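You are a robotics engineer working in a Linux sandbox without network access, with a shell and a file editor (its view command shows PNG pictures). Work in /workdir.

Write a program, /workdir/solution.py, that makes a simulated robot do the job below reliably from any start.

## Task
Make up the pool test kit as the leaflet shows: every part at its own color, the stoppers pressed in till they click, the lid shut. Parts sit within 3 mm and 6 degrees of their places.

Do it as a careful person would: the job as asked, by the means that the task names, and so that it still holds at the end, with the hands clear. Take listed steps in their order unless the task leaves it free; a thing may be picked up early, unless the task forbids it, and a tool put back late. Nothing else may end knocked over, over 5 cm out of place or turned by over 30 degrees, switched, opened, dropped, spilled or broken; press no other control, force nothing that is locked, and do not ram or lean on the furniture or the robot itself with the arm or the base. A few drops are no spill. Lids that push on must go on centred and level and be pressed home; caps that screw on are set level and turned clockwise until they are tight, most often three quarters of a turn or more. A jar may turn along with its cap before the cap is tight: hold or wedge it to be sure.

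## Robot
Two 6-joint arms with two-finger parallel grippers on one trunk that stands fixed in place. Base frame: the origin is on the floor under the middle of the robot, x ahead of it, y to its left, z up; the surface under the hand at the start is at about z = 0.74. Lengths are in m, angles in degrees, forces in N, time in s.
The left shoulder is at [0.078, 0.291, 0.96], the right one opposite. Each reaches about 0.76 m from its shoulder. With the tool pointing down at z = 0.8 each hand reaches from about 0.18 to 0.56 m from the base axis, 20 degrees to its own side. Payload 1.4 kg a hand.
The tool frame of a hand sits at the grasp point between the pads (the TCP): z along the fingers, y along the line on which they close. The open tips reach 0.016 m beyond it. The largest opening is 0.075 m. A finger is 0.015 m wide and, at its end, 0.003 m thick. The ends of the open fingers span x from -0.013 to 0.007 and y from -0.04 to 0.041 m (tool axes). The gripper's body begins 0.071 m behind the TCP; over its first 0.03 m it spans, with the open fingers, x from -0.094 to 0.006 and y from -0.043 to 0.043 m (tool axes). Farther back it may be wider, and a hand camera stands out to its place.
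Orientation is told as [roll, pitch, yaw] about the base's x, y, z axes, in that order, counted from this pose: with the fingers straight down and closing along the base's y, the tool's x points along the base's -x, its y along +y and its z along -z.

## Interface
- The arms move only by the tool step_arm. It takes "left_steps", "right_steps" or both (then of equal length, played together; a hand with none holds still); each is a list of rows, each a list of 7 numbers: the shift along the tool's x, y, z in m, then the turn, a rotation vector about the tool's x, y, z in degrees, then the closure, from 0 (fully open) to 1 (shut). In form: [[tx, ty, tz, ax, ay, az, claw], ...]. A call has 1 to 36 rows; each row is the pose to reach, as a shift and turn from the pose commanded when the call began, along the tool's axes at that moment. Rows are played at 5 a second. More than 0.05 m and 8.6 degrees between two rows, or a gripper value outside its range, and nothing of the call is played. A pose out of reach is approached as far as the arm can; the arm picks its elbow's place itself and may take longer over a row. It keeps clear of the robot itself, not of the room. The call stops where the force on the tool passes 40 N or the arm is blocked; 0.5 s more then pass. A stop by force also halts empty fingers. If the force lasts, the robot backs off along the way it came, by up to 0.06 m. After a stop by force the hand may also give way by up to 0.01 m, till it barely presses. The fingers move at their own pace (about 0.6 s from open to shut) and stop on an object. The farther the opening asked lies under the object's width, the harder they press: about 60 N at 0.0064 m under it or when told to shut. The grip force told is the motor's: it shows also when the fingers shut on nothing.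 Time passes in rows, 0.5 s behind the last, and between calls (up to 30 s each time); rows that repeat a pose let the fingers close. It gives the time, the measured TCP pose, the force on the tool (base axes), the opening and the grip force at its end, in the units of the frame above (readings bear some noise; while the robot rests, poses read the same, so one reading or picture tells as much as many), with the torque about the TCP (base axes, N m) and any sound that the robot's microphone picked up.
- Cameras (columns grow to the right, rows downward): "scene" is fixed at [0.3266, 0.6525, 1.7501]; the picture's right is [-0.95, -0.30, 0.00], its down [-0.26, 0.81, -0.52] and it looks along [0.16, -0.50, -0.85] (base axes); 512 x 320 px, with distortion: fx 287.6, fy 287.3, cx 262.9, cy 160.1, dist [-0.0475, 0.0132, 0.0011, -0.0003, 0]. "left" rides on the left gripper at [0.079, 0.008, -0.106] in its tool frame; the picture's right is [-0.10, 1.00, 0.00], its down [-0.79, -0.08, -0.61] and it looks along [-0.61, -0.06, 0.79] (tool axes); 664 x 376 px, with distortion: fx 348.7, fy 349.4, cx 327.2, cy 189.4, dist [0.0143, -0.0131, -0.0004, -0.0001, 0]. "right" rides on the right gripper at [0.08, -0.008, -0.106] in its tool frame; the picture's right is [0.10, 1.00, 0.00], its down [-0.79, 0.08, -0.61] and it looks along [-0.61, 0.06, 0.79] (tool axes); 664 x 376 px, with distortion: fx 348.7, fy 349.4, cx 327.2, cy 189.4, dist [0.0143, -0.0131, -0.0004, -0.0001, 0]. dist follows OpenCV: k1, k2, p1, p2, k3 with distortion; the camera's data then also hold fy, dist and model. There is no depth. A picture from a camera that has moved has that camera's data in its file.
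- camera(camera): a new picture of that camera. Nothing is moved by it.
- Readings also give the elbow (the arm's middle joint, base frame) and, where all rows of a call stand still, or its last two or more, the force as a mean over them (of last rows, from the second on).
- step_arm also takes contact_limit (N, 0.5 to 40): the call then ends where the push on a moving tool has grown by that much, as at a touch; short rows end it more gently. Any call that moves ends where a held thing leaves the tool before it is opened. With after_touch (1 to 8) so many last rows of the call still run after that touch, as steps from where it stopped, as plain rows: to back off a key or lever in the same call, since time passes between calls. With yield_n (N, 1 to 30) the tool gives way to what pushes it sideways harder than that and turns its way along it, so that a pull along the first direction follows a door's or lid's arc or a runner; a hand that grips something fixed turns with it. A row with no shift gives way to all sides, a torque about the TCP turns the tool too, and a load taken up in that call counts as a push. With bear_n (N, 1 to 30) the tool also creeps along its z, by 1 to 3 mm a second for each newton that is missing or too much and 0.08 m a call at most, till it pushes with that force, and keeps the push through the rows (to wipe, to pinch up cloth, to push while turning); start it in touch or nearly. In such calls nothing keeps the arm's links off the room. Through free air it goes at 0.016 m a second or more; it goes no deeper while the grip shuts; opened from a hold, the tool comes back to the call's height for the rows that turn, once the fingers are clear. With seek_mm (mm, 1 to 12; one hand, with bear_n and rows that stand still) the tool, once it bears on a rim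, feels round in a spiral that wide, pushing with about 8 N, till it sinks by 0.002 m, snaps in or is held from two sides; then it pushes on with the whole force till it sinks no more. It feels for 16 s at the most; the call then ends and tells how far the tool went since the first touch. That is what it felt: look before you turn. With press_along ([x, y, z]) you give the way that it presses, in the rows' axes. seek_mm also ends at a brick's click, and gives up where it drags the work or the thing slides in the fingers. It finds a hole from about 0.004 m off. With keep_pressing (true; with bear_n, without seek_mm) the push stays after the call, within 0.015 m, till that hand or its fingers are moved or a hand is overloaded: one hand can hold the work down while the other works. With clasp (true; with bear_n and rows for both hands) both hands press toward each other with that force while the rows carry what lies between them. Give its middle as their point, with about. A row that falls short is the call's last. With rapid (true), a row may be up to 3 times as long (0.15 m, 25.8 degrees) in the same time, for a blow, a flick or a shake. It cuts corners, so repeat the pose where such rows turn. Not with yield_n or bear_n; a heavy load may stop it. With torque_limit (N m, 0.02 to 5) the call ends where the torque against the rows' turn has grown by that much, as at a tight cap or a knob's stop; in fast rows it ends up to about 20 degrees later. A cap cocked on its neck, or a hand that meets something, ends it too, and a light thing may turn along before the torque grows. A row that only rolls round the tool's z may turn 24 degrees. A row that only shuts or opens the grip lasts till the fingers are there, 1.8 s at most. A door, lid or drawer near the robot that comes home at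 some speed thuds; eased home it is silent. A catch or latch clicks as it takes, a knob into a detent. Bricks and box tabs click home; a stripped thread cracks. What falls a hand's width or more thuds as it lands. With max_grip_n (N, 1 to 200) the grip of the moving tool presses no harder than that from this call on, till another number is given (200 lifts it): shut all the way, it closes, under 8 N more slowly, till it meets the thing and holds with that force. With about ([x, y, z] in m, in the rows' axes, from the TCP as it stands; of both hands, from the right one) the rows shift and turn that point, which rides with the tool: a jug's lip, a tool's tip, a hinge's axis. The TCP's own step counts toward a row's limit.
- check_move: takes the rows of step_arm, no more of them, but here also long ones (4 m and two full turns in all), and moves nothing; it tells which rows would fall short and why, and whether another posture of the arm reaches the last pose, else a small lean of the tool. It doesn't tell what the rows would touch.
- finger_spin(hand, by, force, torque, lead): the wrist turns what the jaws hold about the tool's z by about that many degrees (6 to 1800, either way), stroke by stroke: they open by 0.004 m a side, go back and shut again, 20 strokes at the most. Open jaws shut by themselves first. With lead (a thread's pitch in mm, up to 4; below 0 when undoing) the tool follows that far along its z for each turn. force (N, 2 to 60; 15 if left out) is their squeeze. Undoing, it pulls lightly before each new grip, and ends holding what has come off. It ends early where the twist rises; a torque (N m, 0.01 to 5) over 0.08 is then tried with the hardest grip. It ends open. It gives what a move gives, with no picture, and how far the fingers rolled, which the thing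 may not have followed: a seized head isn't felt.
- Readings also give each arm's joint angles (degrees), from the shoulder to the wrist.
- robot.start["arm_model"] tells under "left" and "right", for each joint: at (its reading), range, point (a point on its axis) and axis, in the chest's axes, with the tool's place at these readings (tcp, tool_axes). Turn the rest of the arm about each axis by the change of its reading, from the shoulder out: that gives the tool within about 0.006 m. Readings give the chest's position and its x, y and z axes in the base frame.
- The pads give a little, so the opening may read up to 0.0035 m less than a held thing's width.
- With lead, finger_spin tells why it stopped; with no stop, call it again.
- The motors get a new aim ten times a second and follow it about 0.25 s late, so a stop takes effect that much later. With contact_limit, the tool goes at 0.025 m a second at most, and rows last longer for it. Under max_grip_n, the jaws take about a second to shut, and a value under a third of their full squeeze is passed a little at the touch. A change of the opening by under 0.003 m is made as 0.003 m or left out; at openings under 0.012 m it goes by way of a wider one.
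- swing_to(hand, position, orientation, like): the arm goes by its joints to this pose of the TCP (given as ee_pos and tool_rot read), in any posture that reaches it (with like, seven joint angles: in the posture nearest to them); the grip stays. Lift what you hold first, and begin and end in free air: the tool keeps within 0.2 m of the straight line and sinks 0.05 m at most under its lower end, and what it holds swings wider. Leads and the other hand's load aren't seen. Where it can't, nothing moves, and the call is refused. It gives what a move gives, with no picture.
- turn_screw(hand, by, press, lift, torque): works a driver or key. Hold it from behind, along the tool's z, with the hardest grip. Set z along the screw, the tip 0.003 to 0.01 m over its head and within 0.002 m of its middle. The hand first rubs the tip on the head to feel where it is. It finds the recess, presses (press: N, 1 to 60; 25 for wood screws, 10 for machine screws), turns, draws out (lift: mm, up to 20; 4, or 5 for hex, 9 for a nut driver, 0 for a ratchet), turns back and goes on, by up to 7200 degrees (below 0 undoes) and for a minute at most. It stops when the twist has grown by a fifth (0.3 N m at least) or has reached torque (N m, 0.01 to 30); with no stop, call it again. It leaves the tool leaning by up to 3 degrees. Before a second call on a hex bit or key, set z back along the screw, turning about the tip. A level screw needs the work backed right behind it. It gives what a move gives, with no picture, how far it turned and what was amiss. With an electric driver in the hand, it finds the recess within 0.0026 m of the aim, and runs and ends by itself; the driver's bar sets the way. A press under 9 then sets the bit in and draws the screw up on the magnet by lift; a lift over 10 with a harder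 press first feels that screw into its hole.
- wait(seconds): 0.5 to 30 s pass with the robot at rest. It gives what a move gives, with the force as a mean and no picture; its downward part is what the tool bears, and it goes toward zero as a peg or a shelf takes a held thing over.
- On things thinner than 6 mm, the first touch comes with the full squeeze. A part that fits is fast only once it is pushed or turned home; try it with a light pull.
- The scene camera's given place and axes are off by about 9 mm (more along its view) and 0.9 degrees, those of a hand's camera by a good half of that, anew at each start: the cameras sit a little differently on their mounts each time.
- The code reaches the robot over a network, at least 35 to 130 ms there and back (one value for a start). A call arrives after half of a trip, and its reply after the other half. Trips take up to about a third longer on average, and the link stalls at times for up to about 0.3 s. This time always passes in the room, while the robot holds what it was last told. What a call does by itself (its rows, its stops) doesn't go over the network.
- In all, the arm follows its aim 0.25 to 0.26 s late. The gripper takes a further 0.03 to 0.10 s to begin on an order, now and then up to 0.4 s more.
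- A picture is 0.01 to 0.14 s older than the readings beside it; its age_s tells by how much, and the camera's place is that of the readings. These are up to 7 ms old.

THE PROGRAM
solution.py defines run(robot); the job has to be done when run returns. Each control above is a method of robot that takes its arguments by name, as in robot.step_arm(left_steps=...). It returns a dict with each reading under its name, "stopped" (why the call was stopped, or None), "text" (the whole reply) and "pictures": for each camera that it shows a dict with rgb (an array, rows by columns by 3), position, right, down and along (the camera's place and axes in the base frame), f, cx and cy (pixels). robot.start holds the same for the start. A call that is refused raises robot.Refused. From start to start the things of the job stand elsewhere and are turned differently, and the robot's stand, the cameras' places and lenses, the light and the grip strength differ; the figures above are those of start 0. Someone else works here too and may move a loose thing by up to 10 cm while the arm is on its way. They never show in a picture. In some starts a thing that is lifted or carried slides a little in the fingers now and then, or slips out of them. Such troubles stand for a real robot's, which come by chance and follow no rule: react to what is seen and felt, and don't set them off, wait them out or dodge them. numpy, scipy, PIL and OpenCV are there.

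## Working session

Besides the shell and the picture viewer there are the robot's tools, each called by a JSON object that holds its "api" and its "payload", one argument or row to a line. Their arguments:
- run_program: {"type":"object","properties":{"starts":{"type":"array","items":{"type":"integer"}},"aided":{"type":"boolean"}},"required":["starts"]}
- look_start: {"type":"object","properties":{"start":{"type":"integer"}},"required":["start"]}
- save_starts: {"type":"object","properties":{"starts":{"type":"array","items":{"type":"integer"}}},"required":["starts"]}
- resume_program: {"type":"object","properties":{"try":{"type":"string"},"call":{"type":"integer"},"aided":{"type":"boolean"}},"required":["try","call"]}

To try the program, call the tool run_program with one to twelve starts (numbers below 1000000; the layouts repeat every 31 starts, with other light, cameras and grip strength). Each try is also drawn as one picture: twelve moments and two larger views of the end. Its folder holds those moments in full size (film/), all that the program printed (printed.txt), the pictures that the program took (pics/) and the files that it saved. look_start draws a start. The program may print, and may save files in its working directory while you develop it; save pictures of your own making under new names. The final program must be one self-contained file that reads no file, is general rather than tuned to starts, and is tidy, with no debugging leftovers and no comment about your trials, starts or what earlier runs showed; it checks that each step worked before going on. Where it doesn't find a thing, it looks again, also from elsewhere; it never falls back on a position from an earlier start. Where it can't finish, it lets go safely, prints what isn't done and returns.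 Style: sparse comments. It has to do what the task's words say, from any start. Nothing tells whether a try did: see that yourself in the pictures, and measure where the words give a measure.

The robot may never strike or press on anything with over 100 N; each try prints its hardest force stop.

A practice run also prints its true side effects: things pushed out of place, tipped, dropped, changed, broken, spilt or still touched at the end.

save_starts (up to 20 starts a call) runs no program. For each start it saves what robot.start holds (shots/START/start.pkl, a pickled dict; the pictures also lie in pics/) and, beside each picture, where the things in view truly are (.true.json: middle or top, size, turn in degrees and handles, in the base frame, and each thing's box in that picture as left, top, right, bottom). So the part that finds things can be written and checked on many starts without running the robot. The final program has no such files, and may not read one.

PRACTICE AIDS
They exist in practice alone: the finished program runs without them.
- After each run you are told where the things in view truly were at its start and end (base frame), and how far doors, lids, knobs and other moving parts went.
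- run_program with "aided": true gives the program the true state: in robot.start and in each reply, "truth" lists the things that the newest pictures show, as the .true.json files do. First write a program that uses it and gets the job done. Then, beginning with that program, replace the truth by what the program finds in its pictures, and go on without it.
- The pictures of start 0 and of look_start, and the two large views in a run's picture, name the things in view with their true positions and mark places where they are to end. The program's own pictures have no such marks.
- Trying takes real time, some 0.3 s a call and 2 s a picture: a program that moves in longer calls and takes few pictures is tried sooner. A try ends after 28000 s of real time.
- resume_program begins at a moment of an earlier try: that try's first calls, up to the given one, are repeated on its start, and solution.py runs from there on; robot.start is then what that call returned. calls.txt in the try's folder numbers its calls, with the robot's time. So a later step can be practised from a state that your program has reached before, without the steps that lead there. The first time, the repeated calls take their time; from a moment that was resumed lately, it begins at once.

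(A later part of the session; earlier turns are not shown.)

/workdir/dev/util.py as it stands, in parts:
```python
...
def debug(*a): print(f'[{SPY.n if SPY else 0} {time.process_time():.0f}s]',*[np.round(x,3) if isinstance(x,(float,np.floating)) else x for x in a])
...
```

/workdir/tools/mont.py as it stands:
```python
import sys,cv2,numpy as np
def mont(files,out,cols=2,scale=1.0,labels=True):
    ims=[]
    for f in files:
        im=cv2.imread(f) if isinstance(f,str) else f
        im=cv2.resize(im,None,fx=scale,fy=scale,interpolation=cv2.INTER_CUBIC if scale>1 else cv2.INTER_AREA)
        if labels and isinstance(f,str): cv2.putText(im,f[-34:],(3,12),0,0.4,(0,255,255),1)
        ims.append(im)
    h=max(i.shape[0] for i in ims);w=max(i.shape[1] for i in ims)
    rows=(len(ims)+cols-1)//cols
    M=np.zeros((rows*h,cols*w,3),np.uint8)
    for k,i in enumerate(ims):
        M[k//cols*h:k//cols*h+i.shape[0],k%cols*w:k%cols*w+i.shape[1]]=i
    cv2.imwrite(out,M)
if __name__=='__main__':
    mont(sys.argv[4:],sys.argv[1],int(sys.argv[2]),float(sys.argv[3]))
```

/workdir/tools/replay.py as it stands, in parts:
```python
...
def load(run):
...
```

```bash
cd /workdir && cat > tools/lg.sh <<'E'
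#!/bin/bash
# lg.sh run from to (line numbers)
f=/workdir/runs/$1/debug.txt; [ -f $f ] || f=/workdir/runs/$1/printed.txt
sed -n "$2,$3p" $f | sed -E 's/\[ +/[/g; s/ +/ /g; s/ [0-9]+s\]/]/; s/\{\}//; s/(\.[0-9])[0-9]([] ])/\1\2/g' | cut -c1-${4:-150}
E
chmod +x tools/lg.sh; tools/lg.sh 022_start0 198 240; echo ...; tools/lg.sh 022_start0 498 513
cat > tools/tr.py <<'E'
import pickle,sys
L=pickle.load(open(f'/workdir/runs/{sys.argv[1]}/log.pkl','rb'));last=None
for e in L['log']:
    if int(sys.argv[3])<=e['n']<=int(sys.argv[4]):
        for t in e['truth'] or []:
            if sys.argv[2] in t['name']:
                o={k:v for k,v in t.items() if k in('centre','tilt','turn','yaw','foot_top_z','now')}
                if o!=last: print(e['n'],t['name'],*o.values())
                last=o
E
python3 tools/tr.py 022_start0 stirrer 390 480; python3 tools/tr.py 022_start7 lid 0 1000; ls runs/022_start0 | grep -E "d04[0-4]"
```

```text
[394] plan 0.024 entry 0.012 own 0.0 station 0 1
[394] stirrer right tilt 30.0 0.014 lid False open 0.038
[398] seen 0.782 61 [1.7 -1.4 0.2 -0.2 1.0 -0.0]
[402] seen 0.789 60 [1.5 0.7 -0.6 3.7 4.8 -0.0]
[403] gap 12.6 34.9 [-1.5 0. 0.7]
[406] held 0.753 73 [2.6 -1.1 0.5 -12.0 -25.5 -0.1]
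[406] plan 0.011 entry 0.0 own 0.0 station 0 1
[410] held 0.608 59 [0.2 -0.2 -0.6 -2.3 -19.7 -0.3]
[410] case 1.0 105 [-0.2 -1.0 -0.6 -1.4 3.2 1.9]
[410] rel [1.3 -1.2 47.9 -10.6 -30.9 -1.7]
[414] held 0.515 50 [-3.1 0.1 -0.3 2.0 27.1 0.2]
[414] case 0.991 116 [0.3 -1.6 -0.8 -2.1 2.1 0.2]
[414] rel [-2.4 0.7 30.4 -0.5 24.7 5.3]
[419] down [-2.4 -1.4 -21.9] [-1.4 -0.3 4.4] 
[420] down [-5.3 -4.0 -22.9] [3.2 2.2 2.6] 
[421] down [-6.5 -4.4 -22.3] [1.5 0.3 1.6] 
[422] down [-7.3 -3.5 -22.4] [2.7 2.8 2.6] 
[425] held 0.557 54 [0.2 0.3 1.9 4.2 -9.4 -0.1 ]
[425] case 1.0 124 [-0.6 -0.4 -0.0 -2.5 1.5 1.7]
[425] rel [-4.1 -1.9 27.7 7.8 6.6 0.7 ]
[430] down [-3.1 -2.7 -23.1] [-1. -1.8 2.3] 
[431] down [-5.1 -4.6 -23.1] [1.4 0.2 2.3] 
[432] down [-6.1 -5.6 -23.4] [1.7 1. 2.8] 
[433] down [-6.5 -5.4 -23.4] [1.9 0.3 3.7] 
[436] held 0.598 58 [-2.7 0.0 0.8 3.4 17.7 -0.0]
[436] case 1.0 121 [-0.7 -0.5 -0.5 -3.0 2.4 2.4]
[436] rel [-4.5 1.4 29.7 1.4 27.5 0.6]
[441] down [-4.7 -2.9 -24.5] [5.1 3.3 6.7] 
[442] down [-4.4 -3.7 -24.7 ] [0.5 1.7 2.8] 
[443] down [-6.1 -4.7 -24.7] [2.2 1.3 3.5] 
[444] down [-7.2 -4.1 -24.6] [3.2 0.9 2. ] 
stirrer: the stirrer did not go in; trying again.
[449] held 0.6 65 [-2.8 0.0 1.2 3.6 21.5 0.0]
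[449] plan 0.011 entry 0.0 own 0.0 station 0 1
[453] held 0.619 60 [-2.6 -0.2 0.4 -2.5 17.5 -0.0]
[453] case 1.0 92 [-1.2 -0.9 -1.2 -2.8 3.1 2.5]
[453] rel [1.8 -0.8 54.6 -1.8 -0.9 -4.7 ]
[457] held 0.598 58 [1.5 -0.1 0.2 -5.2 -20.7 -0.2]
[457] case 1.0 109 [-1.1 -0.4 -1.1 -1.8 3.1 2.6]
[457] rel [2.2 -0.5 31.5 -8.1 -25.5 0.6]
[459] down [-5.3 -4.0 -26.0] [-2.9 -1.2 4.1] 
[460] down [-7.3 -5.2 -26.3] [-0.5 -0.4 3.8] 
[461] down [-7.9 -6.3 -26.1] [1. 0.4 5.1] 
...
[822] down [-9.7 -5.7 -25.9] [2. 0.5 2.8] 
stirrer: the stirrer did not go in; trying again.
[827] held 0.742 72 [1.3 0.5 -0.0 9.1 -11.2 0.2]
[827] plan 0.011 entry 0.0 own 0.0 station 0 1
[831] held 0.732 71 [0.0 -0.3 0.0 -5.9 -6.9 -0.2]
[831] case 1.0 99 [-0.1 -0.4 -0.6 -2.4 3.6 3.3]
[831] rel [1.3 0.4 49.0 -9.4 -11.6 -7.6 ]
[836] held 0.619 60 [-2.0 -0.2 0.5 -1.7 17.3 0.0]
[836] case 1.0 102 [1.1 -1.7 -0.7 -2.5 4.9 1.4]
[836] rel [-1.4 2.0 30.9 -0.5 16.2 5.3]
[841] down [0.0 -0.3 -25.3 ] [-0.1 0.9 6.1] 
[842] down [0.1 0.6 -22.6] [0.5 -0.2 3.9] 
[843] down [0.6 1.0 -8.6] [1.1 0.8 0.7] 
[844] down [1.0 1.0 -2.7] [2.4 1.6 6.9] 
[849] case 1.0 114 [1.5 -1.8 0.0 -2.7 3.1 1.6]
[849] done 0.653 47 [0.3 0.5 1.4 -3.6 9.5 0. ] true [0.495, 0.013, 0.7] tilt 7 z [0.743, 0.837]
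394 stirrer [0.486, -0.166, 0.792] -114.0 0 [0.746, 0.838]
406 stirrer [0.482, -0.167, 0.89] -115.0 1 [0.843, 0.936]
410 stirrer [0.491, 0.009, 0.839] -91.0 2 [0.792, 0.885]
414 stirrer [0.491, 0.011, 0.821] -91.0 3 [0.775, 0.868]
425 stirrer [0.491, 0.007, 0.817] -91.0 3 [0.77, 0.863]
436 stirrer [0.49, 0.011, 0.818] -91.0 3 [0.771, 0.864]
449 stirrer [0.492, 0.012, 0.899] -92.0 2 [0.853, 0.945]
453 stirrer [0.498, 0.015, 0.842] -92.0 1 [0.795, 0.888]
457 stirrer [0.497, 0.015, 0.818] -92.0 1 [0.772, 0.864]
465 stirrer [0.5, 0.018, 0.814] -91.0 0 [0.768, 0.86]
473 stirrer [0.49, 0.011, 0.815] -91.0 2 [0.769, 0.862]
7 red color slide [0.425, -0.357, 0.79] -85.0 3 [0.746, 0.834]
7 yellow color slide [0.42, -0.307, 0.79] -85.0 3 [0.746, 0.834]
10 red color slide [0.425, -0.357, 0.79] -85.0 3 [0.746, 0.834]
10 yellow color slide [0.42, -0.307, 0.79] -85.0 3 [0.746, 0.834]
13 red color slide [0.425, -0.357, 0.79] -85.0 3 [0.746, 0.834]
13 yellow color slide [0.42, -0.307, 0.79] -85.0 3 [0.746, 0.834]
16 red color slide [0.425, -0.357, 0.79] -85.0 3 [0.746, 0.834]
16 yellow color slide [0.42, -0.307, 0.79] -85.0 3 [0.746, 0.834]
19 red color slide [0.425, -0.357, 0.79] -85.0 3 [0.746, 0.834]
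19 yellow color slide [0.42, -0.307, 0.79] -85.0 3 [0.746, 0.834]
22 red color slide [0.425, -0.357, 0.79] -85.0 3 [0.746, 0.834]
22 yellow color slide [0.42, -0.307, 0.79] -85.0 3 [0.746, 0.834]
25 red color slide [0.425, -0.357, 0.79] -85.0 3 [0.746, 0.834]
25 yellow color slide [0.42, -0.307, 0.79] -85.0 3 [0.746, 0.834]
28 red color slide [0.425, -0.357, 0.79] -85.0 3 [0.746, 0.834]
28 yellow color slide [0.42, -0.307, 0.79] -85.0 3 [0.746, 0.834]
31 red color slide [0.425, -0.357, 0.79] -85.0 3 [0.746, 0.834]
31 yellow color slide [0.42, -0.307, 0.79] -85.0 3 [0.746, 0.834]
38 test kit lid [0.547, -0.025, 0.851] 110.0
41 red color slide [0.425, -0.357, 0.79] -85.0 3 [0.746, 0.834]
41 yellow color slide [0.42, -0.307, 0.79] -85.0 3 [0.746, 0.834]
47 red color slide [0.425, -0.357, 0.79] -85.0 3 [0.746, 0.834]
47 yellow color slide [0.42, -0.307, 0.79] -85.0 3 [0.746, 0.834]
53 test kit lid [0.547, -0.025, 0.851] 110.0
60 slide stand [0.426, -0.357, 0.753] -85.0 0 [0.74, 0.766]
63 red color slide [0.425, -0.357, 0.79] -85.0 3 [0.746, 0.834]
63 yellow color slide [0.42, -0.307, 0.79] -85.0 3 [0.746, 0.834]
66 red color slide [0.425, -0.357, 0.79] -85.0 3 [0.746, 0.834]
66 yellow color slide [0.42, -0.307, 0.79] -85.0 3 [0.746, 0.834]
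69 slide stand [0.426, -0.357, 0.753] -85.0 0 [0.74, 0.766]
75 red color slide [0.425, -0.357, 0.79] -85.0 3 [0.746, 0.834]
75 yellow color slide [0.42, -0.307, 0.79] -85.0 3 [0.746, 0.834]
79 red color slide [0.425, -0.357, 0.79] -85.0 3 [0.746, 0.834]
79 yellow color slide [0.42, -0.307, 0.79] -85.0 3 [0.746, 0.834]
82 red color slide [0.425, -0.357, 0.79] -85.0 3 [0.746, 0.834]
82 yellow color slide [0.42, -0.307, 0.79] -85.0 3 [0.746, 0.834]
85 red color slide [0.425, -0.357, 0.79] -85.0 3 [0.746, 0.834]
85 yellow color slide [0.42, -0.307, 0.79] -85.0 3 [0.746, 0.834]
88 red color slide [0.425, -0.357, 0.79] -85.0 3 [0.746, 0.834]
88 yellow color slide [0.42, -0.307, 0.79] -85.0 3 [0.746, 0.834]
91 red color slide [0.425, -0.357, 0.79] -85.0 3 [0.746, 0.834]
91 yellow color slide [0.42, -0.307, 0.79] -85.0 3 [0.746, 0.834]
95 red color slide [0.425, -0.357, 0.79] -85.0 3 [0.746, 0.834]
95 yellow color slide [0.42, -0.307, 0.79] -85.0 3 [0.746, 0.834]
98 red color slide [0.425, -0.357, 0.79] -85.0 3 [0.746, 0.834]
98 yellow color slide [0.42, -0.307, 0.79] -85.0 3 [0.746, 0.834]
101 red color slide [0.425, -0.357, 0.79] -85.0 3 [0.746, 0.834]
101 yellow color slide [0.42, -0.307, 0.79] -85.0 3 [0.746, 0.834]
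104 red color slide [0.425, -0.357, 0.79] -85.0 3 [0.746, 0.834]
104 yellow color slide [0.42, -0.307, 0.79] -85.0 3 [0.746, 0.834]
107 red color slide [0.425, -0.357, 0.79] -85.0 3 [0.746, 0.834]
107 yellow color slide [0.42, -0.307, 0.79] -85.0 3 [0.746, 0.834]
110 red color slide [0.425, -0.357, 0.79] -85.0 3 [0.746, 0.834]
110 yellow color slide [0.42, -0.307, 0.79] -85.0 3 [0.746, 0.834]
117 test kit lid [0.547, -0.025, 0.851] 110.0
120 yellow color slide [0.42, -0.307, 0.79] -85.0 3 [0.746, 0.834]
138 red color slide [0.425, -0.357, 0.79] -85.0 3 [0.746, 0.834]
138 yellow color slide [0.42, -0.307, 0.79] -85.0 3 [0.746, 0.834]
148 red color slide [0.425, -0.357, 0.79] -85.0 3 [0.746, 0.834]
148 yellow color slide [0.42, -0.307, 0.79] -85.0 3 [0.746, 0.834]
153 red color slide [0.425, -0.357, 0.79] -85.0 3 [0.746, 0.834]
153 yellow color slide [0.42, -0.307, 0.79] -85.0 3 [0.746, 0.834]
161 red color slide [0.425, -0.357, 0.79] -85.0 3 [0.746, 0.834]
161 yellow color slide [0.42, -0.307, 0.79] -85.0 3 [0.746, 0.834]
178 red color slide [0.425, -0.357, 0.79] -85.0 3 [0.746, 0.834]
178 yellow color slide [0.42, -0.307, 0.79] -85.0 3 [0.746, 0.834]
184 red color slide [0.425, -0.357, 0.79] -85.0 3 [0.746, 0.834]
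184 yellow color slide [0.42, -0.307, 0.79] -85.0 3 [0.746, 0.834]
193 red color slide [0.425, -0.357, 0.79] -85.0 3 [0.746, 0.834]
193 yellow color slide [0.42, -0.307, 0.79] -85.0 3 [0.746, 0.834]
209 red color slide [0.425, -0.357, 0.79] -85.0 3 [0.746, 0.834]
209 yellow color slide [0.42, -0.307, 0.79] -85.0 3 [0.746, 0.834]
213 red color slide [0.425, -0.357, 0.79] -85.0 3 [0.746, 0.834]
213 yellow color slide [0.42, -0.307, 0.79] -85.0 3 [0.746, 0.834]
221 red color slide [0.425, -0.357, 0.79] -85.0 3 [0.746, 0.834]
221 yellow color slide [0.42, -0.307, 0.79] -85.0 3 [0.746, 0.834]
236 red color slide [0.425, -0.357, 0.79] -85.0 3 [0.746, 0.834]
236 yellow color slide [0.42, -0.307, 0.79] -85.0 3 [0.746, 0.834]
251 red color slide [0.425, -0.357, 0.79] -85.0 3 [0.746, 0.834]
251 yellow color slide [0.42, -0.307, 0.79] -85.0 3 [0.746, 0.834]
255 red color slide [0.425, -0.357, 0.79] -85.0 3 [0.746, 0.834]
255 yellow color slide [0.42, -0.307, 0.79] -85.0 3 [0.746, 0.834]
260 red color slide [0.425, -0.357, 0.79] -85.0 3 [0.746, 0.834]
260 yellow color slide [0.42, -0.307, 0.79] -85.0 3 [0.746, 0.834]
264 red color slide [0.425, -0.357, 0.79] -85.0 3 [0.746, 0.834]
264 yellow color slide [0.42, -0.307, 0.79] -85.0 3 [0.746, 0.834]
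268 red color slide [0.425, -0.357, 0.79] -85.0 3 [0.746, 0.834]
268 yellow color slide [0.42, -0.307, 0.79] -85.0 3 [0.746, 0.834]
271 red color slide [0.425, -0.357, 0.79] -85.0 3 [0.746, 0.834]
271 yellow color slide [0.42, -0.307, 0.79] -85.0 3 [0.746, 0.834]
280 red color slide [0.425, -0.357, 0.79] -85.0 3 [0.746, 0.834]
280 yellow color slide [0.42, -0.307, 0.79] -85.0 3 [0.746, 0.834]
283 red color slide [0.425, -0.357, 0.79] -85.0 3 [0.746, 0.834]
283 yellow color slide [0.42, -0.307, 0.79] -85.0 3 [0.746, 0.834]
286 red color slide [0.425, -0.357, 0.79] -85.0 3 [0.746, 0.834]
286 yellow color slide [0.42, -0.307, 0.79] -85.0 3 [0.746, 0.834]
290 red color slide [0.425, -0.357, 0.79] -85.0 3 [0.746, 0.834]
290 yellow color slide [0.42, -0.307, 0.79] -85.0 3 [0.746, 0.834]
294 red color slide [0.425, -0.357, 0.79] -85.0 3 [0.746, 0.834]
294 yellow color slide [0.42, -0.307, 0.79] -85.0 3 [0.746, 0.834]
297 red color slide [0.425, -0.357, 0.79] -85.0 3 [0.746, 0.834]
297 yellow color slide [0.42, -0.307, 0.79] -85.0 3 [0.746, 0.834]
308 red color slide [0.425, -0.357, 0.79] -85.0 3 [0.746, 0.834]
308 yellow color slide [0.42, -0.307, 0.79] -85.0 3 [0.746, 0.834]
311 red color slide [0.425, -0.357, 0.79] -85.0 3 [0.746, 0.834]
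311 yellow color slide [0.42, -0.307, 0.79] -85.0 3 [0.746, 0.834]
316 red color slide [0.425, -0.357, 0.79] -85.0 3 [0.746, 0.834]
316 yellow color slide [0.42, -0.307, 0.79] -85.0 3 [0.746, 0.834]
320 red color slide [0.425, -0.357, 0.79] -85.0 3 [0.746, 0.834]
320 yellow color slide [0.42, -0.307, 0.79] -85.0 3 [0.746, 0.834]
324 red color slide [0.425, -0.357, 0.79] -85.0 3 [0.746, 0.834]
324 yellow color slide [0.42, -0.307, 0.79] -85.0 3 [0.746, 0.834]
328 red color slide [0.425, -0.357, 0.79] -85.0 3 [0.746, 0.834]
328 yellow color slide [0.42, -0.307, 0.79] -85.0 3 [0.746, 0.834]
338 red color slide [0.425, -0.357, 0.79] -85.0 3 [0.746, 0.834]
338 yellow color slide [0.42, -0.307, 0.79] -85.0 3 [0.746, 0.834]
341 red color slide [0.425, -0.357, 0.79] -85.0 3 [0.746, 0.834]
341 yellow color slide [0.42, -0.307, 0.79] -85.0 3 [0.746, 0.834]
347 red color slide [0.425, -0.357, 0.79] -85.0 3 [0.746, 0.834]
347 yellow color slide [0.42, -0.307, 0.79] -85.0 3 [0.746, 0.834]
357 red color slide [0.425, -0.357, 0.79] -85.0 3 [0.746, 0.834]
357 yellow color slide [0.42, -0.307, 0.79] -85.0 3 [0.746, 0.834]
389 red color slide [0.425, -0.357, 0.79] -85.0 3 [0.746, 0.834]
389 yellow color slide [0.42, -0.307, 0.79] -85.0 3 [0.746, 0.834]
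393 red color slide [0.425, -0.357, 0.79] -85.0 3 [0.746, 0.834]
393 yellow color slide [0.42, -0.307, 0.79] -85.0 3 [0.746, 0.834]
396 red color slide [0.425, -0.357, 0.79] -85.0 3 [0.746, 0.834]
396 yellow color slide [0.42, -0.307, 0.79] -85.0 3 [0.746, 0.834]
399 red color slide [0.425, -0.357, 0.79] -85.0 3 [0.746, 0.834]
399 yellow color slide [0.42, -0.307, 0.79] -85.0 3 [0.746, 0.834]
402 red color slide [0.425, -0.357, 0.79] -85.0 3 [0.746, 0.834]
402 yellow color slide [0.42, -0.307, 0.79] -85.0 3 [0.746, 0.834]
405 red color slide [0.425, -0.357, 0.79] -85.0 3 [0.746, 0.834]
405 yellow color slide [0.42, -0.307, 0.79] -85.0 3 [0.746, 0.834]
411 red color slide [0.425, -0.357, 0.79] -85.0 3 [0.746, 0.834]
411 yellow color slide [0.42, -0.307, 0.79] -85.0 3 [0.746, 0.834]
421 red color slide [0.425, -0.357, 0.79] -85.0 3 [0.746, 0.834]
421 yellow color slide [0.42, -0.307, 0.79] -85.0 3 [0.746, 0.834]
424 slide stand [0.426, -0.357, 0.753] -85.0 0 [0.74, 0.766]
525 red color slide [0.425, -0.357, 0.79] -85.0 3 [0.746, 0.834]
525 yellow color slide [0.42, -0.307, 0.79] -85.0 3 [0.746, 0.834]
529 red color slide [0.425, -0.357, 0.79] -85.0 3 [0.746, 0.834]
529 yellow color slide [0.42, -0.307, 0.79] -85.0 3 [0.746, 0.834]
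533 red color slide [0.423, -0.357, 0.79] -86.0 3 [0.746, 0.834]
533 yellow color slide [0.42, -0.307, 0.79] -86.0 3 [0.746, 0.834]
553 red color slide [0.423, -0.357, 0.79] -86.0 3 [0.746, 0.834]
553 yellow color slide [0.42, -0.307, 0.79] -86.0 3 [0.746, 0.834]
557 red color slide [0.423, -0.357, 0.79] -86.0 3 [0.746, 0.834]
557 yellow color slide [0.42, -0.307, 0.79] -86.0 3 [0.746, 0.834]
561 red color slide [0.423, -0.357, 0.79] -86.0 3 [0.746, 0.834]
561 yellow color slide [0.42, -0.307, 0.79] -86.0 3 [0.746, 0.834]
564 red color slide [0.423, -0.357, 0.79] -86.0 3 [0.746, 0.834]
564 yellow color slide [0.42, -0.307, 0.79] -86.0 3 [0.746, 0.834]
567 red color slide [0.423, -0.357, 0.79] -86.0 3 [0.746, 0.834]
567 yellow color slide [0.42, -0.307, 0.79] -86.0 3 [0.746, 0.834]
570 red color slide [0.423, -0.357, 0.79] -86.0 3 [0.746, 0.834]
570 yellow color slide [0.42, -0.307, 0.79] -86.0 3 [0.746, 0.834]
573 red color slide [0.423, -0.357, 0.79] -86.0 3 [0.746, 0.834]
573 yellow color slide [0.42, -0.307, 0.79] -86.0 3 [0.746, 0.834]
576 red color slide [0.423, -0.357, 0.79] -86.0 3 [0.746, 0.834]
576 yellow color slide [0.42, -0.307, 0.79] -86.0 3 [0.746, 0.834]
579 red color slide [0.423, -0.357, 0.79] -86.0 3 [0.746, 0.834]
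579 yellow color slide [0.42, -0.307, 0.79] -86.0 3 [0.746, 0.834]
583 red color slide [0.423, -0.357, 0.79] -86.0 3 [0.746, 0.834]
583 yellow color slide [0.42, -0.307, 0.79] -86.0 3 [0.746, 0.834]
587 red color slide [0.423, -0.357, 0.79] -86.0 3 [0.746, 0.834]
587 yellow color slide [0.42, -0.307, 0.79] -86.0 3 [0.746, 0.834]
591 red color slide [0.423, -0.357, 0.79] -86.0 3 [0.746, 0.834]
591 yellow color slide [0.42, -0.307, 0.79] -86.0 3 [0.746, 0.834]
599 red color slide [0.423, -0.357, 0.79] -86.0 3 [0.746, 0.834]
599 yellow color slide [0.42, -0.307, 0.79] -86.0 3 [0.746, 0.834]
602 red color slide [0.423, -0.357, 0.79] -86.0 3 [0.746, 0.834]
602 yellow color slide [0.42, -0.307, 0.79] -86.0 3 [0.746, 0.834]
606 red color slide [0.423, -0.357, 0.79] -86.0 3 [0.746, 0.834]
606 yellow color slide [0.42, -0.307, 0.79] -86.0 3 [0.746, 0.834]
611 red color slide [0.423, -0.357, 0.79] -86.0 3 [0.746, 0.834]
614 yellow color slide [0.42, -0.307, 0.79] -86.0 3 [0.746, 0.834]
617 red color slide [0.423, -0.357, 0.79] -86.0 3 [0.746, 0.834]
617 yellow color slide [0.42, -0.307, 0.79] -86.0 3 [0.746, 0.834]
621 red color slide [0.423, -0.357, 0.79] -86.0 3 [0.746, 0.834]
621 yellow color slide [0.42, -0.307, 0.79] -86.0 3 [0.746, 0.834]
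624 red color slide [0.423, -0.357, 0.79] -86.0 3 [0.746, 0.834]
624 yellow color slide [0.42, -0.307, 0.79] -86.0 3 [0.746, 0.834]
628 red color slide [0.423, -0.357, 0.79] -86.0 3 [0.746, 0.834]
628 yellow color slide [0.42, -0.307, 0.79] -86.0 3 [0.746, 0.834]
631 red color slide [0.423, -0.357, 0.79] -86.0 3 [0.746, 0.834]
631 yellow color slide [0.42, -0.307, 0.79] -86.0 3 [0.746, 0.834]
634 red color slide [0.423, -0.357, 0.79] -86.0 3 [0.746, 0.834]
634 yellow color slide [0.42, -0.307, 0.79] -86.0 3 [0.746, 0.834]
638 red color slide [0.423, -0.357, 0.79] -86.0 3 [0.746, 0.834]
638 yellow color slide [0.42, -0.307, 0.79] -86.0 3 [0.746, 0.834]
642 red color slide [0.423, -0.357, 0.79] -86.0 3 [0.746, 0.834]
642 yellow color slide [0.42, -0.307, 0.79] -86.0 3 [0.746, 0.834]
647 red color slide [0.423, -0.357, 0.79] -86.0 3 [0.746, 0.834]
647 yellow color slide [0.42, -0.307, 0.79] -86.0 3 [0.746, 0.834]
658 red color slide [0.423, -0.357, 0.79] -86.0 3 [0.746, 0.834]
658 yellow color slide [0.42, -0.307, 0.79] -86.0 3 [0.746, 0.834]
661 red color slide [0.423, -0.357, 0.79] -86.0 3 [0.746, 0.834]
661 yellow color slide [0.42, -0.307, 0.79] -86.0 3 [0.746, 0.834]
665 red color slide [0.423, -0.357, 0.79] -86.0 3 [0.746, 0.834]
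665 yellow color slide [0.42, -0.307, 0.79] -86.0 3 [0.746, 0.834]
672 red color slide [0.423, -0.357, 0.79] -86.0 3 [0.746, 0.834]
672 yellow color slide [0.42, -0.307, 0.79] -86.0 3 [0.746, 0.834]
675 red color slide [0.423, -0.357, 0.79] -86.0 3 [0.746, 0.834]
675 yellow color slide [0.42, -0.307, 0.79] -86.0 3 [0.746, 0.834]
678 red color slide [0.423, -0.357, 0.79] -86.0 3 [0.746, 0.834]
678 yellow color slide [0.42, -0.307, 0.79] -86.0 3 [0.746, 0.834]
681 red color slide [0.423, -0.357, 0.79] -86.0 3 [0.746, 0.834]
681 yellow color slide [0.42, -0.307, 0.79] -86.0 3 [0.746, 0.834]
684 red color slide [0.423, -0.357, 0.79] -86.0 3 [0.746, 0.834]
684 yellow color slide [0.42, -0.307, 0.79] -86.0 3 [0.746, 0.834]
688 red color slide [0.423, -0.357, 0.79] -86.0 3 [0.746, 0.834]
688 yellow color slide [0.42, -0.307, 0.79] -86.0 3 [0.746, 0.834]
693 red color slide [0.423, -0.357, 0.79] -86.0 3 [0.746, 0.834]
693 yellow color slide [0.42, -0.307, 0.79] -86.0 3 [0.746, 0.834]
697 red color slide [0.423, -0.357, 0.79] -86.0 3 [0.746, 0.834]
697 yellow color slide [0.42, -0.307, 0.79] -86.0 3 [0.746, 0.834]
702 red color slide [0.423, -0.357, 0.79] -86.0 3 [0.746, 0.834]
702 yellow color slide [0.42, -0.307, 0.79] -86.0 3 [0.746, 0.834]
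715 red color slide [0.423, -0.357, 0.79] -86.0 3 [0.746, 0.834]
715 yellow color slide [0.42, -0.307, 0.79] -86.0 3 [0.746, 0.834]
718 red color slide [0.423, -0.357, 0.79] -86.0 3 [0.746, 0.834]
718 yellow color slide [0.42, -0.307, 0.79] -86.0 3 [0.746, 0.834]
723 red color slide [0.423, -0.357, 0.79] -86.0 3 [0.746, 0.834]
723 yellow color slide [0.42, -0.307, 0.79] -86.0 3 [0.746, 0.834]
727 red color slide [0.422, -0.356, 0.79] -85.0 3 [0.746, 0.834]
727 yellow color slide [0.419, -0.306, 0.891] -85.0 3 [0.847, 0.935]
731 red color slide [0.422, -0.356, 0.79] -85.0 3 [0.746, 0.834]
731 yellow color slide [0.336, -0.04, 0.89] -92.0 1 [0.846, 0.934]
734 red color slide [0.422, -0.356, 0.79] -85.0 3 [0.746, 0.834]
734 yellow color slide [0.337, -0.038, 0.875] -92.0 1 [0.831, 0.919]
744 red color slide [0.422, -0.356, 0.79] -85.0 3 [0.746, 0.834]
744 yellow color slide [0.338, -0.04, 0.796] -91.0 0 [0.752, 0.84]
747 red color slide [0.422, -0.356, 0.79] -85.0 3 [0.746, 0.834]
747 yellow color slide [0.338, -0.04, 0.796] -91.0 0 [0.752, 0.84]
750 red color slide [0.422, -0.356, 0.79] -85.0 3 [0.746, 0.834]
750 yellow color slide [0.338, -0.04, 0.796] -91.0 0 [0.752, 0.84]
754 red color slide [0.421, -0.357, 0.889] -82.0 2 [0.845, 0.933]
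754 yellow color slide [0.338, -0.04, 0.796] -91.0 0 [0.752, 0.84]
758 red color slide [0.338, -0.01, 0.894] -92.0 1 [0.85, 0.938]
758 yellow color slide [0.338, -0.04, 0.796] -91.0 0 [0.752, 0.84]
762 red color slide [0.338, -0.01, 0.875] -92.0 2 [0.83, 0.919]
762 yellow color slide [0.338, -0.04, 0.796] -91.0 0 [0.752, 0.84]
771 red color slide [0.338, -0.009, 0.796] -90.0 0 [0.752, 0.84]
771 yellow color slide [0.338, -0.039, 0.796] -91.0 0 [0.752, 0.84]
774 red color slide [0.338, -0.009, 0.796] -90.0 0 [0.752, 0.84]
774 yellow color slide [0.338, -0.039, 0.796] -91.0 0 [0.752, 0.84]
778 red color slide [0.338, -0.009, 0.796] -90.0 0 [0.752, 0.84]
778 yellow color slide [0.338, -0.039, 0.796] -91.0 0 [0.752, 0.84]
782 red color slide [0.338, -0.009, 0.796] -90.0 0 [0.752, 0.84]
782 yellow color slide [0.338, -0.039, 0.796] -91.0 0 [0.752, 0.84]
786 red color slide [0.338, -0.009, 0.796] -90.0 0 [0.752, 0.84]
786 yellow color slide [0.338, -0.039, 0.796] -91.0 0 [0.752, 0.84]
791 red color slide [0.338, -0.009, 0.796] -90.0 0 [0.752, 0.84]
791 yellow color slide [0.338, -0.039, 0.796] -91.0 0 [0.752, 0.84]
799 red color slide [0.338, -0.009, 0.796] -90.0 0 [0.752, 0.84]
799 yellow color slide [0.338, -0.039, 0.796] -87.0 0 [0.752, 0.84]
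807 red color slide [0.338, -0.009, 0.796] -90.0 0 [0.752, 0.84]
807 yellow color slide [0.337, -0.039, 0.796] -90.0 0 [0.752, 0.84]
820 red color slide [0.336, -0.009, 0.796] -90.0 0 [0.752, 0.84]
820 yellow color slide [0.337, -0.039, 0.796] -90.0 1 [0.752, 0.84]
824 red color slide [0.336, -0.009, 0.796] -90.0 0 [0.752, 0.84]
824 yellow color slide [0.337, -0.039, 0.796] -90.0 1 [0.752, 0.84]
827 red color slide [0.336, -0.009, 0.796] -90.0 0 [0.752, 0.84]
827 yellow color slide [0.337, -0.039, 0.796] -90.0 1 [0.752, 0.84]
835 red color slide [0.337, -0.009, 0.796] -90.0 0 [0.752, 0.84]
835 yellow color slide [0.336, -0.039, 0.796] -90.0 0 [0.752, 0.84]
848 red color slide [0.337, -0.009, 0.796] -89.0 0 [0.752, 0.84]
848 yellow color slide [0.337, -0.039, 0.796] -89.0 0 [0.752, 0.84]
851 red color slide [0.337, -0.009, 0.796] -89.0 0 [0.752, 0.84]
851 yellow color slide [0.337, -0.039, 0.796] -89.0 0 [0.752, 0.84]
855 red color slide [0.337, -0.009, 0.796] -89.0 0 [0.752, 0.84]
855 yellow color slide [0.337, -0.039, 0.796] -89.0 0 [0.752, 0.84]
859 red color slide [0.337, -0.009, 0.796] -89.0 0 [0.752, 0.84]
859 yellow color slide [0.337, -0.039, 0.796] -89.0 0 [0.752, 0.84]
863 red color slide [0.337, -0.009, 0.796] -89.0 0 [0.752, 0.84]
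863 yellow color slide [0.337, -0.039, 0.796] -89.0 0 [0.752, 0.84]
868 red color slide [0.337, -0.009, 0.796] -89.0 0 [0.752, 0.84]
868 yellow color slide [0.337, -0.039, 0.796] -89.0 0 [0.752, 0.84]
881 red color slide [0.338, -0.009, 0.796] -90.0 0 [0.752, 0.84]
881 yellow color slide [0.338, -0.039, 0.796] -90.0 0 [0.752, 0.84]
892 red color slide [0.338, -0.009, 0.796] -90.0 0 [0.752, 0.84]
892 yellow color slide [0.338, -0.039, 0.796] -90.0 0 [0.752, 0.84]
d0402_see.jpg
d0406_held.jpg
d0410_base.jpg
d0410_put.jpg
d0414_base.jpg
d0414_put.jpg
d0425_base.jpg
d0425_put.jpg
d0436_base.jpg
d0436_put.jpg
d0449_held.jpg
```

```bash
cd /workdir && sed -i "s/if sys.argv\[2\] in t\['name'\]:/if sys.argv[2] in t['name'] and (sys.argv[2]!='lid' or 'kit' in t['name']):/" tools/tr.py && cat > tools/ov.py <<'E'
import sys,cv2,glob,numpy as np
from mont import mont
run=sys.argv[1];x0,y0,x1,y1=map(int,sys.argv[2].split(','));cols=int(sys.argv[3]);out=[]
for k in sys.argv[4:]:
    r=run
    if ':' in k: r,k=k.split(':')
    for f in sorted(glob.glob(f'/workdir/runs/{r}/d0*{k}*.jpg'))[:1]:
        im=cv2.imread(f)[y0:y1,x0:x1].copy();s=min(1,1320/cols/im.shape[1]);im=cv2.resize(im,None,fx=s,fy=s,interpolation=cv2.INTER_AREA);cv2.putText(im,k,(2,14),0,.5,(0,0,255));out.append(im)
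mont(out,'/workdir/v/m.png',cols)
E
cd tools; rm -f ../v/m.png; python3 ov.py 022_start0 500,100,830,620 4 406_held 410_put 414_put 414_base
```

```text
(no output)
```

View /workdir/v/m.png

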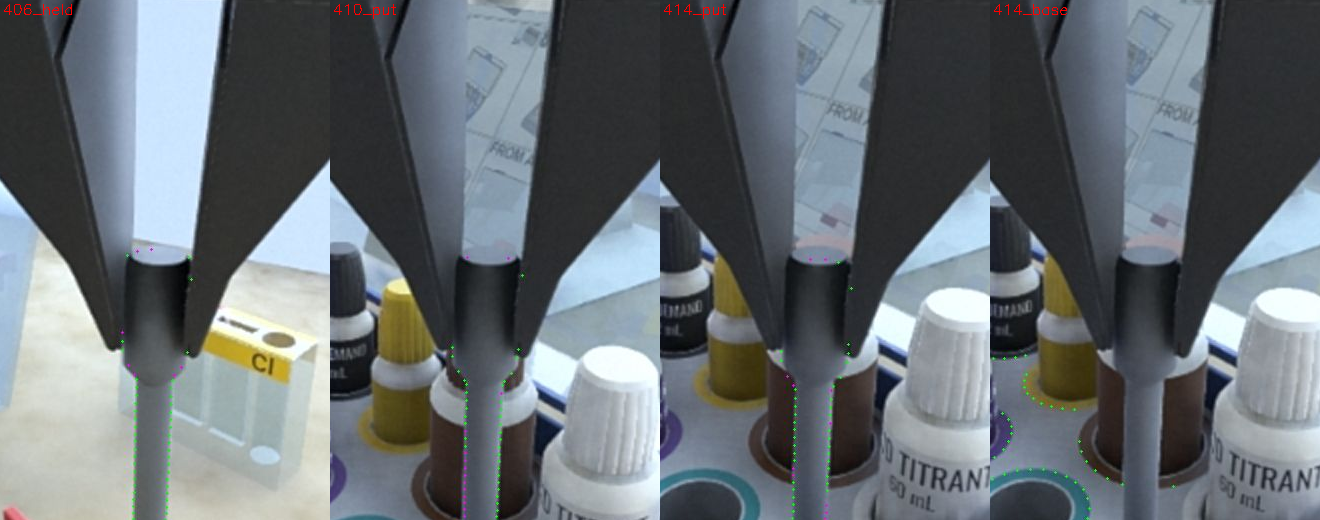

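```bash
cd /workdir/tools; rm -f ../v/m.png; python3 ov.py 022_start0 520,560,800,752 4 406_held 410_put 414_put 425_put 436_put 457_put 836_put 849_done 022_start4:561 022_start5:438 022_start7:540 022_start7:550_done; ls ../runs/022_start5 | grep "d04[34]"; ls ../runs/022_start7 | grep "d05[34]"
```

```text
d0433_base.jpg
d0433_put.jpg
d0436_base.jpg
d0436_put.jpg
d0444_base.jpg
d0444_done.jpg
d0533_held.jpg
d0537_base.jpg
d0537_put.jpg
d0542_base.jpg
d0542_put.jpg
```

View /workdir/v/m.png

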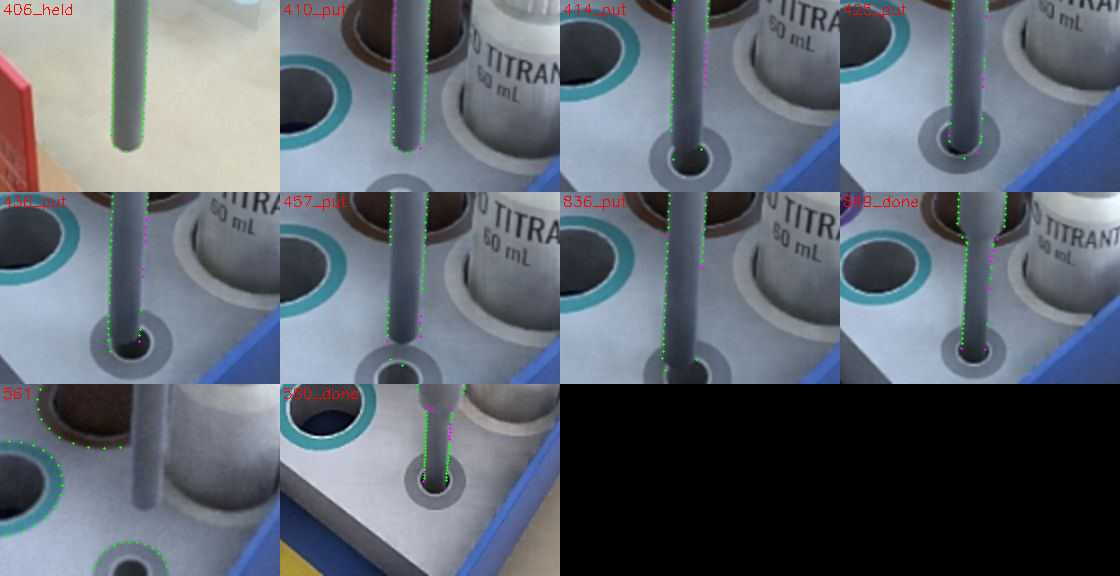

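```bash
cd /workdir && echo S4 pink; tools/lg.sh 022_start4 187 207 120; echo S4 stirrer;  tools/lg.sh 022_start4 273 290 120; python3 tools/tr.py 022_start4 stirrer 540 630 | head -20; python3 tools/tr.py 022_start4 pink 410 470 | head; echo S7 ; tools/lg.sh 022_start7 151 158 120;  python3 tools/tr.py 022_start7 blue 330 460 | head -6
```

```text
S4 pink
[411] plan 1.909 entry 0.181 own 1.2 station 0 1
[411] pink left tilt 55.0 0.026 lid False open 0.05
[414] seen 0.904 66 [-1.9 1.8 -2.7 -2.7 2.1 0.2]
[418] seen 0.8 78 [0.2 -3.3 -1.4 -4.5 5.8 -2.8]
[420] gap 25.1 37.2 [-1.5 0.2 0.3]
[423] held 0.571 52 [-0.8 0.4 0.3 7.7 15.3 0.1]
[423] plan 0.532 entry 0.0 own 0.0 station 0 1
[427] held 0.593 54 [-0.0 -0.1 0.0 -4.7 -1.1 0.1]
[427] case 0.815 53 [1.4 2.4 -3.1 -1.5 8.9 -0.9]
[427] rel [2.5 -0.2 52.8 12.6 1.0 -3.6 ]
[433] held 0.4 40 [-0.4 -0.0 -0.1 -0.9 1.7 0.0]
[433] case 0.353 6 [-2.6 -0.3 1.2 -1.0 -0.5 -0.6 ]
[433] rel [-3.1 3.2 23.5 -13.6 0.6 0.2]
[437] down [-2.6 0.3 -19.8] [-0.7 1.3 2. ] 
[438] down [-6.7 5.2 -18.7] [-1.7 1.3 5.7] 
[439] down [-7.0 5.7 -18.5] [0.6 1.8 5.7] 
[440] down [-7.6 8.1 -18.4] [0.5 -0.2 5. ] 
[441] down [-8.0 10.1 -18.7] [5.1 1.5 5.5] 
[444] held 0.593 54 [0.3 0.0 0.1 0.1 -1.4 -0. ]
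[444] case 0.6 33 [2.3 1.2 -3.2 -6.5 9.0 -3.8]
[444] rel [3.7 -8.8 38.5 0.0 -0.5 6.4]
S4 stirrer
[545] plan 0.018 entry 0.004 own 0.0 station 0 1
[545] stirrer right tilt 30.0 0.014 lid False open 0.038
[549] seen 0.716 53 [-2.7 1.2 -0.6 2.2 9. -0.0]
[553] seen 0.684 52 [0.7 0.9 -0.8 -2.0 -4.5 -0.0]
[554] gap 12.7 37.7 [0.1 -0.1 0.7]
[557] held 0.794 77 [3.9 0.2 -1.3 4.5 -32.3 -0.2]
[557] plan 0.014 entry 0.0 own 0.0 station 0 1
[561] held 0.454 44 [-0.3 -0.7 0.2 -13.4 -5.1 0.9]
[561] slid 0.691 67 [13.0 1.4 -0.2 13.2 -166.5 2.4]
[561] case 0.992 117 [-1.1 1.0 -0.7 -0.0 2.2 1.8]
[561] rel [14.8 -0.7 51.1 9.0 -177.7 -0.3]
[564] held 0.701 68 [0.0 -0.6 -0.2 -12.3 3.3 0.7 ]
[564] case 0.9 121 [-0.4 1.5 0.2 -1.8 0.8 0.5]
[564] rel [-0.1 -0.4 29.8 -5.2 2.3 2.7]
[566] down [-1.1 -0.3 -18.0] [2.1 0.7 4.8] 
[567] down [-10.9 -5.5 -13.9] [2.5 2.4 9.3] 
[568] down [-11.7 -5.7 -13.8] [1.7 0.9 6.7] 
[569] down [-12.1 -5.9 -13.4] [3.4 1.6 8.5] 
545 stirrer [0.599, -0.297, 0.792] -69.0 0 [0.746, 0.838]
557 stirrer [0.601, -0.297, 0.887] -69.0 1 [0.841, 0.933]
561 stirrer [0.49, -0.094, 0.844] -41.0 1 [0.798, 0.89]
564 stirrer [0.484, -0.096, 0.825] -42.0 11 [0.778, 0.872]
573 stirrer [0.474, -0.1, 0.823] -45.0 24 [0.778, 0.869]
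583 stirrer [0.474, -0.102, 0.827] -46.0 29 [0.783, 0.872]
596 stirrer [0.476, -0.1, 0.902] -46.0 24 [0.856, 0.947]
600 stirrer [0.478, -0.101, 0.846] -47.0 29 [0.802, 0.891]
606 stirrer [0.478, -0.099, 0.824] -46.0 28 [0.779, 0.868]
616 stirrer [0.474, -0.099, 0.827] -48.0 37 [0.786, 0.869]
626 stirrer [0.455, -0.098, 0.769] -79.0 71 [0.745, 0.793]
411 pink reagent bottle [0.67, 0.219, 0.782] -178.0 0 [0.74, 0.825]
423 pink reagent bottle [0.668, 0.218, 0.88] -178.0 1 [0.837, 0.923]
427 pink reagent bottle [0.491, 0.14, 0.839] 131.0 1 [0.796, 0.881]
433 pink reagent bottle [0.49, 0.14, 0.814] 131.0 1 [0.771, 0.857]
444 pink reagent bottle [0.483, 0.137, 0.824] 131.0 1 [0.781, 0.866]
455 pink reagent bottle [0.49, 0.138, 0.814] 130.0 2 [0.771, 0.858]
469 pink reagent bottle [0.489, 0.139, 0.894] 131.0 1 [0.852, 0.937]
S7
[338] plan 0.337 entry 0.065 own 0.0 station 0 1
[338] blue right tilt 15.0 0.026 lid False open 0.05
[341] seen 0.895 94 [0.2 -0.1 1.2 0.6 3.9 0.1]
[347] seen 0.935 100 [0.5 -0.1 0.1 1.3 0.4 -1.5]
[351] gap 19.6 33.6 [1.4 2. 1.1]
blue: the fingers missed the blue; trying again.
[353] survey 5 0.0 0.0
[370] candidates blue ['0.8 0.222,0.114 0', '0.1 0.450,0.108 2', '0.1 0.168,0.068 2']
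341 blue reagent bottle [0.223, 0.118, 0.782] -22.0 0 [0.74, 0.825]
389 blue reagent bottle [0.223, 0.119, 0.782] -22.0 0 [0.74, 0.825]
421 blue reagent bottle [0.223, 0.118, 0.782] -22.0 0 [0.74, 0.825]
447 blue reagent bottle [0.224, 0.121, 0.869] -23.0 1 [0.826, 0.912]
451 blue reagent bottle [0.39, 0.005, 0.836] -54.0 0 [0.793, 0.879]
455 blue reagent bottle [0.393, 0.001, 0.816] -54.0 0 [0.774, 0.859]
```

```bash
cd /workdir; echo S5;  tools/lg.sh 022_start5 302 326 120; python3 tools/tr.py 022_start5 "red color" 570 630 | head; cd tools; rm -f ../v/m.png; ls ../runs/022_start5 | grep "d0[56][089]" | tr '\n' ' '; ls ../runs/022_start7 | grep "d03[456]" | tr '\n' ' '; ls ../runs/022_start4 | grep "d04[123]" | tr '\n' ' '
```

```text
S5
[576] plan 4.756 entry 0.0 own 1.0 station 0 1
[576] red slide right tilt 30.0 0.022 lid False open 0.046
[579] seen 0.753 64 [0.4 -1.3 -2.3 34.8 4.1 -65.8]
[583] seen 0.831 69 [-1.6 1.9 0.1 6.3 -0.1 16.0]
[585] gap 21.1 35.2 [1.7 0.1 1.1]
[588] held 0.789 90 [0.7 0.2 -0.1 10.3 -8.3 8.3]
[588] plan 3.3 entry 0.0 own 0.0 station 0 1
[592] held 0.851 97 [0.0 -3.7 -0.3 -54.5 -1.4 -1.6]
[592] case 0.846 55 [-0.4 1.1 -0.7 0.1 0.5 -0.0]
[592] host 0.939 46 [0.4 0.1 0.0 1.8 4.7 0.9]
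[592] rel [1.1 -4.0 68.9 -58.4 -11.0 -1.1]
[595] held 0.833 95 [-0.1 3.6 0.4 54.1 1.2 7.5]
[595] case 0.603 35 [-5.5 -0.9 5.1 -8.2 1.5 1.7]
[595] host 0.783 54 [0.1 -0.6 -0.1 11.2 7.7 -2.8]
[595] rel [-0.8 9.4 49.1 45.1 1.4 11.3]
[599] down [-0.8 -0.6 -42.2] [-0.1 -0.8 3.4] 
[600] down [-11.7 -3.1 -40.6] [-4.3 -4.6 13.7] 
[601] down [-15. -3.8 -39.9] [-2.4 -2.1 13.1] 
[602] down [-16.9 -4.4 -38.6] [-0.2 -1.4 12.3] 
[603] down [-21.3 -4.5 -37.7] [1.1 -1.5 10.7] 
[606] held 0.4 49 [0.6 -1.2 1.4 -12.0 -6.2 1.5]
[606] slid 0.7 72 [-0.5 -20.6 4.3 -222.5 11.7 3.0]
[606] case 0.885 54 [-1.3 1.7 -1.0 -0.0 1.7 1.7]
[606] host 0.826 57 [0.2 0.4 -0.0 -11.8 3.6 -0.7]
[606] rel [4.7 -26.4 67.2 -201.9 -2.2 -1.7]
576 red color slide [0.577, -0.305, 0.79] -85.0 3 [0.746, 0.834]
588 red color slide [0.575, -0.305, 0.888] -85.0 2 [0.843, 0.932]
592 red color slide [0.385, -0.012, 0.888] -89.0 1 [0.844, 0.933]
595 red color slide [0.386, -0.013, 0.874] -89.0 3 [0.83, 0.918]
606 red color slide [0.369, -0.016, 0.885] -83.0 18 [0.842, 0.928]
617 red color slide [0.386, -0.016, 0.872] -83.0 6 [0.828, 0.916]
d0501_base.jpg d0501_put.jpg d0583_see.jpg d0588_held.jpg d0592_base.jpg d0592_put.jpg d0595_base.jpg d0595_put.jpg d0606_base.jpg d0606_put.jpg d0341_see.jpg d0347_see.jpg d0411_base.jpg d0411_done.jpg d0414_see.jpg d0418_see.jpg d0423_held.jpg d0427_base.jpg d0427_put.jpg d0433_base.jpg d0433_put.jpg 
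```

```bash
cd /workdir/tools; rm -f ../v/m.png; python3 ov.py 022_start5 200,100,1100,752 3 588_held 592_put 595_put 022_start4:433_base 022_start4:561_put 022_start7:347_see
```

```text
(no output)
```

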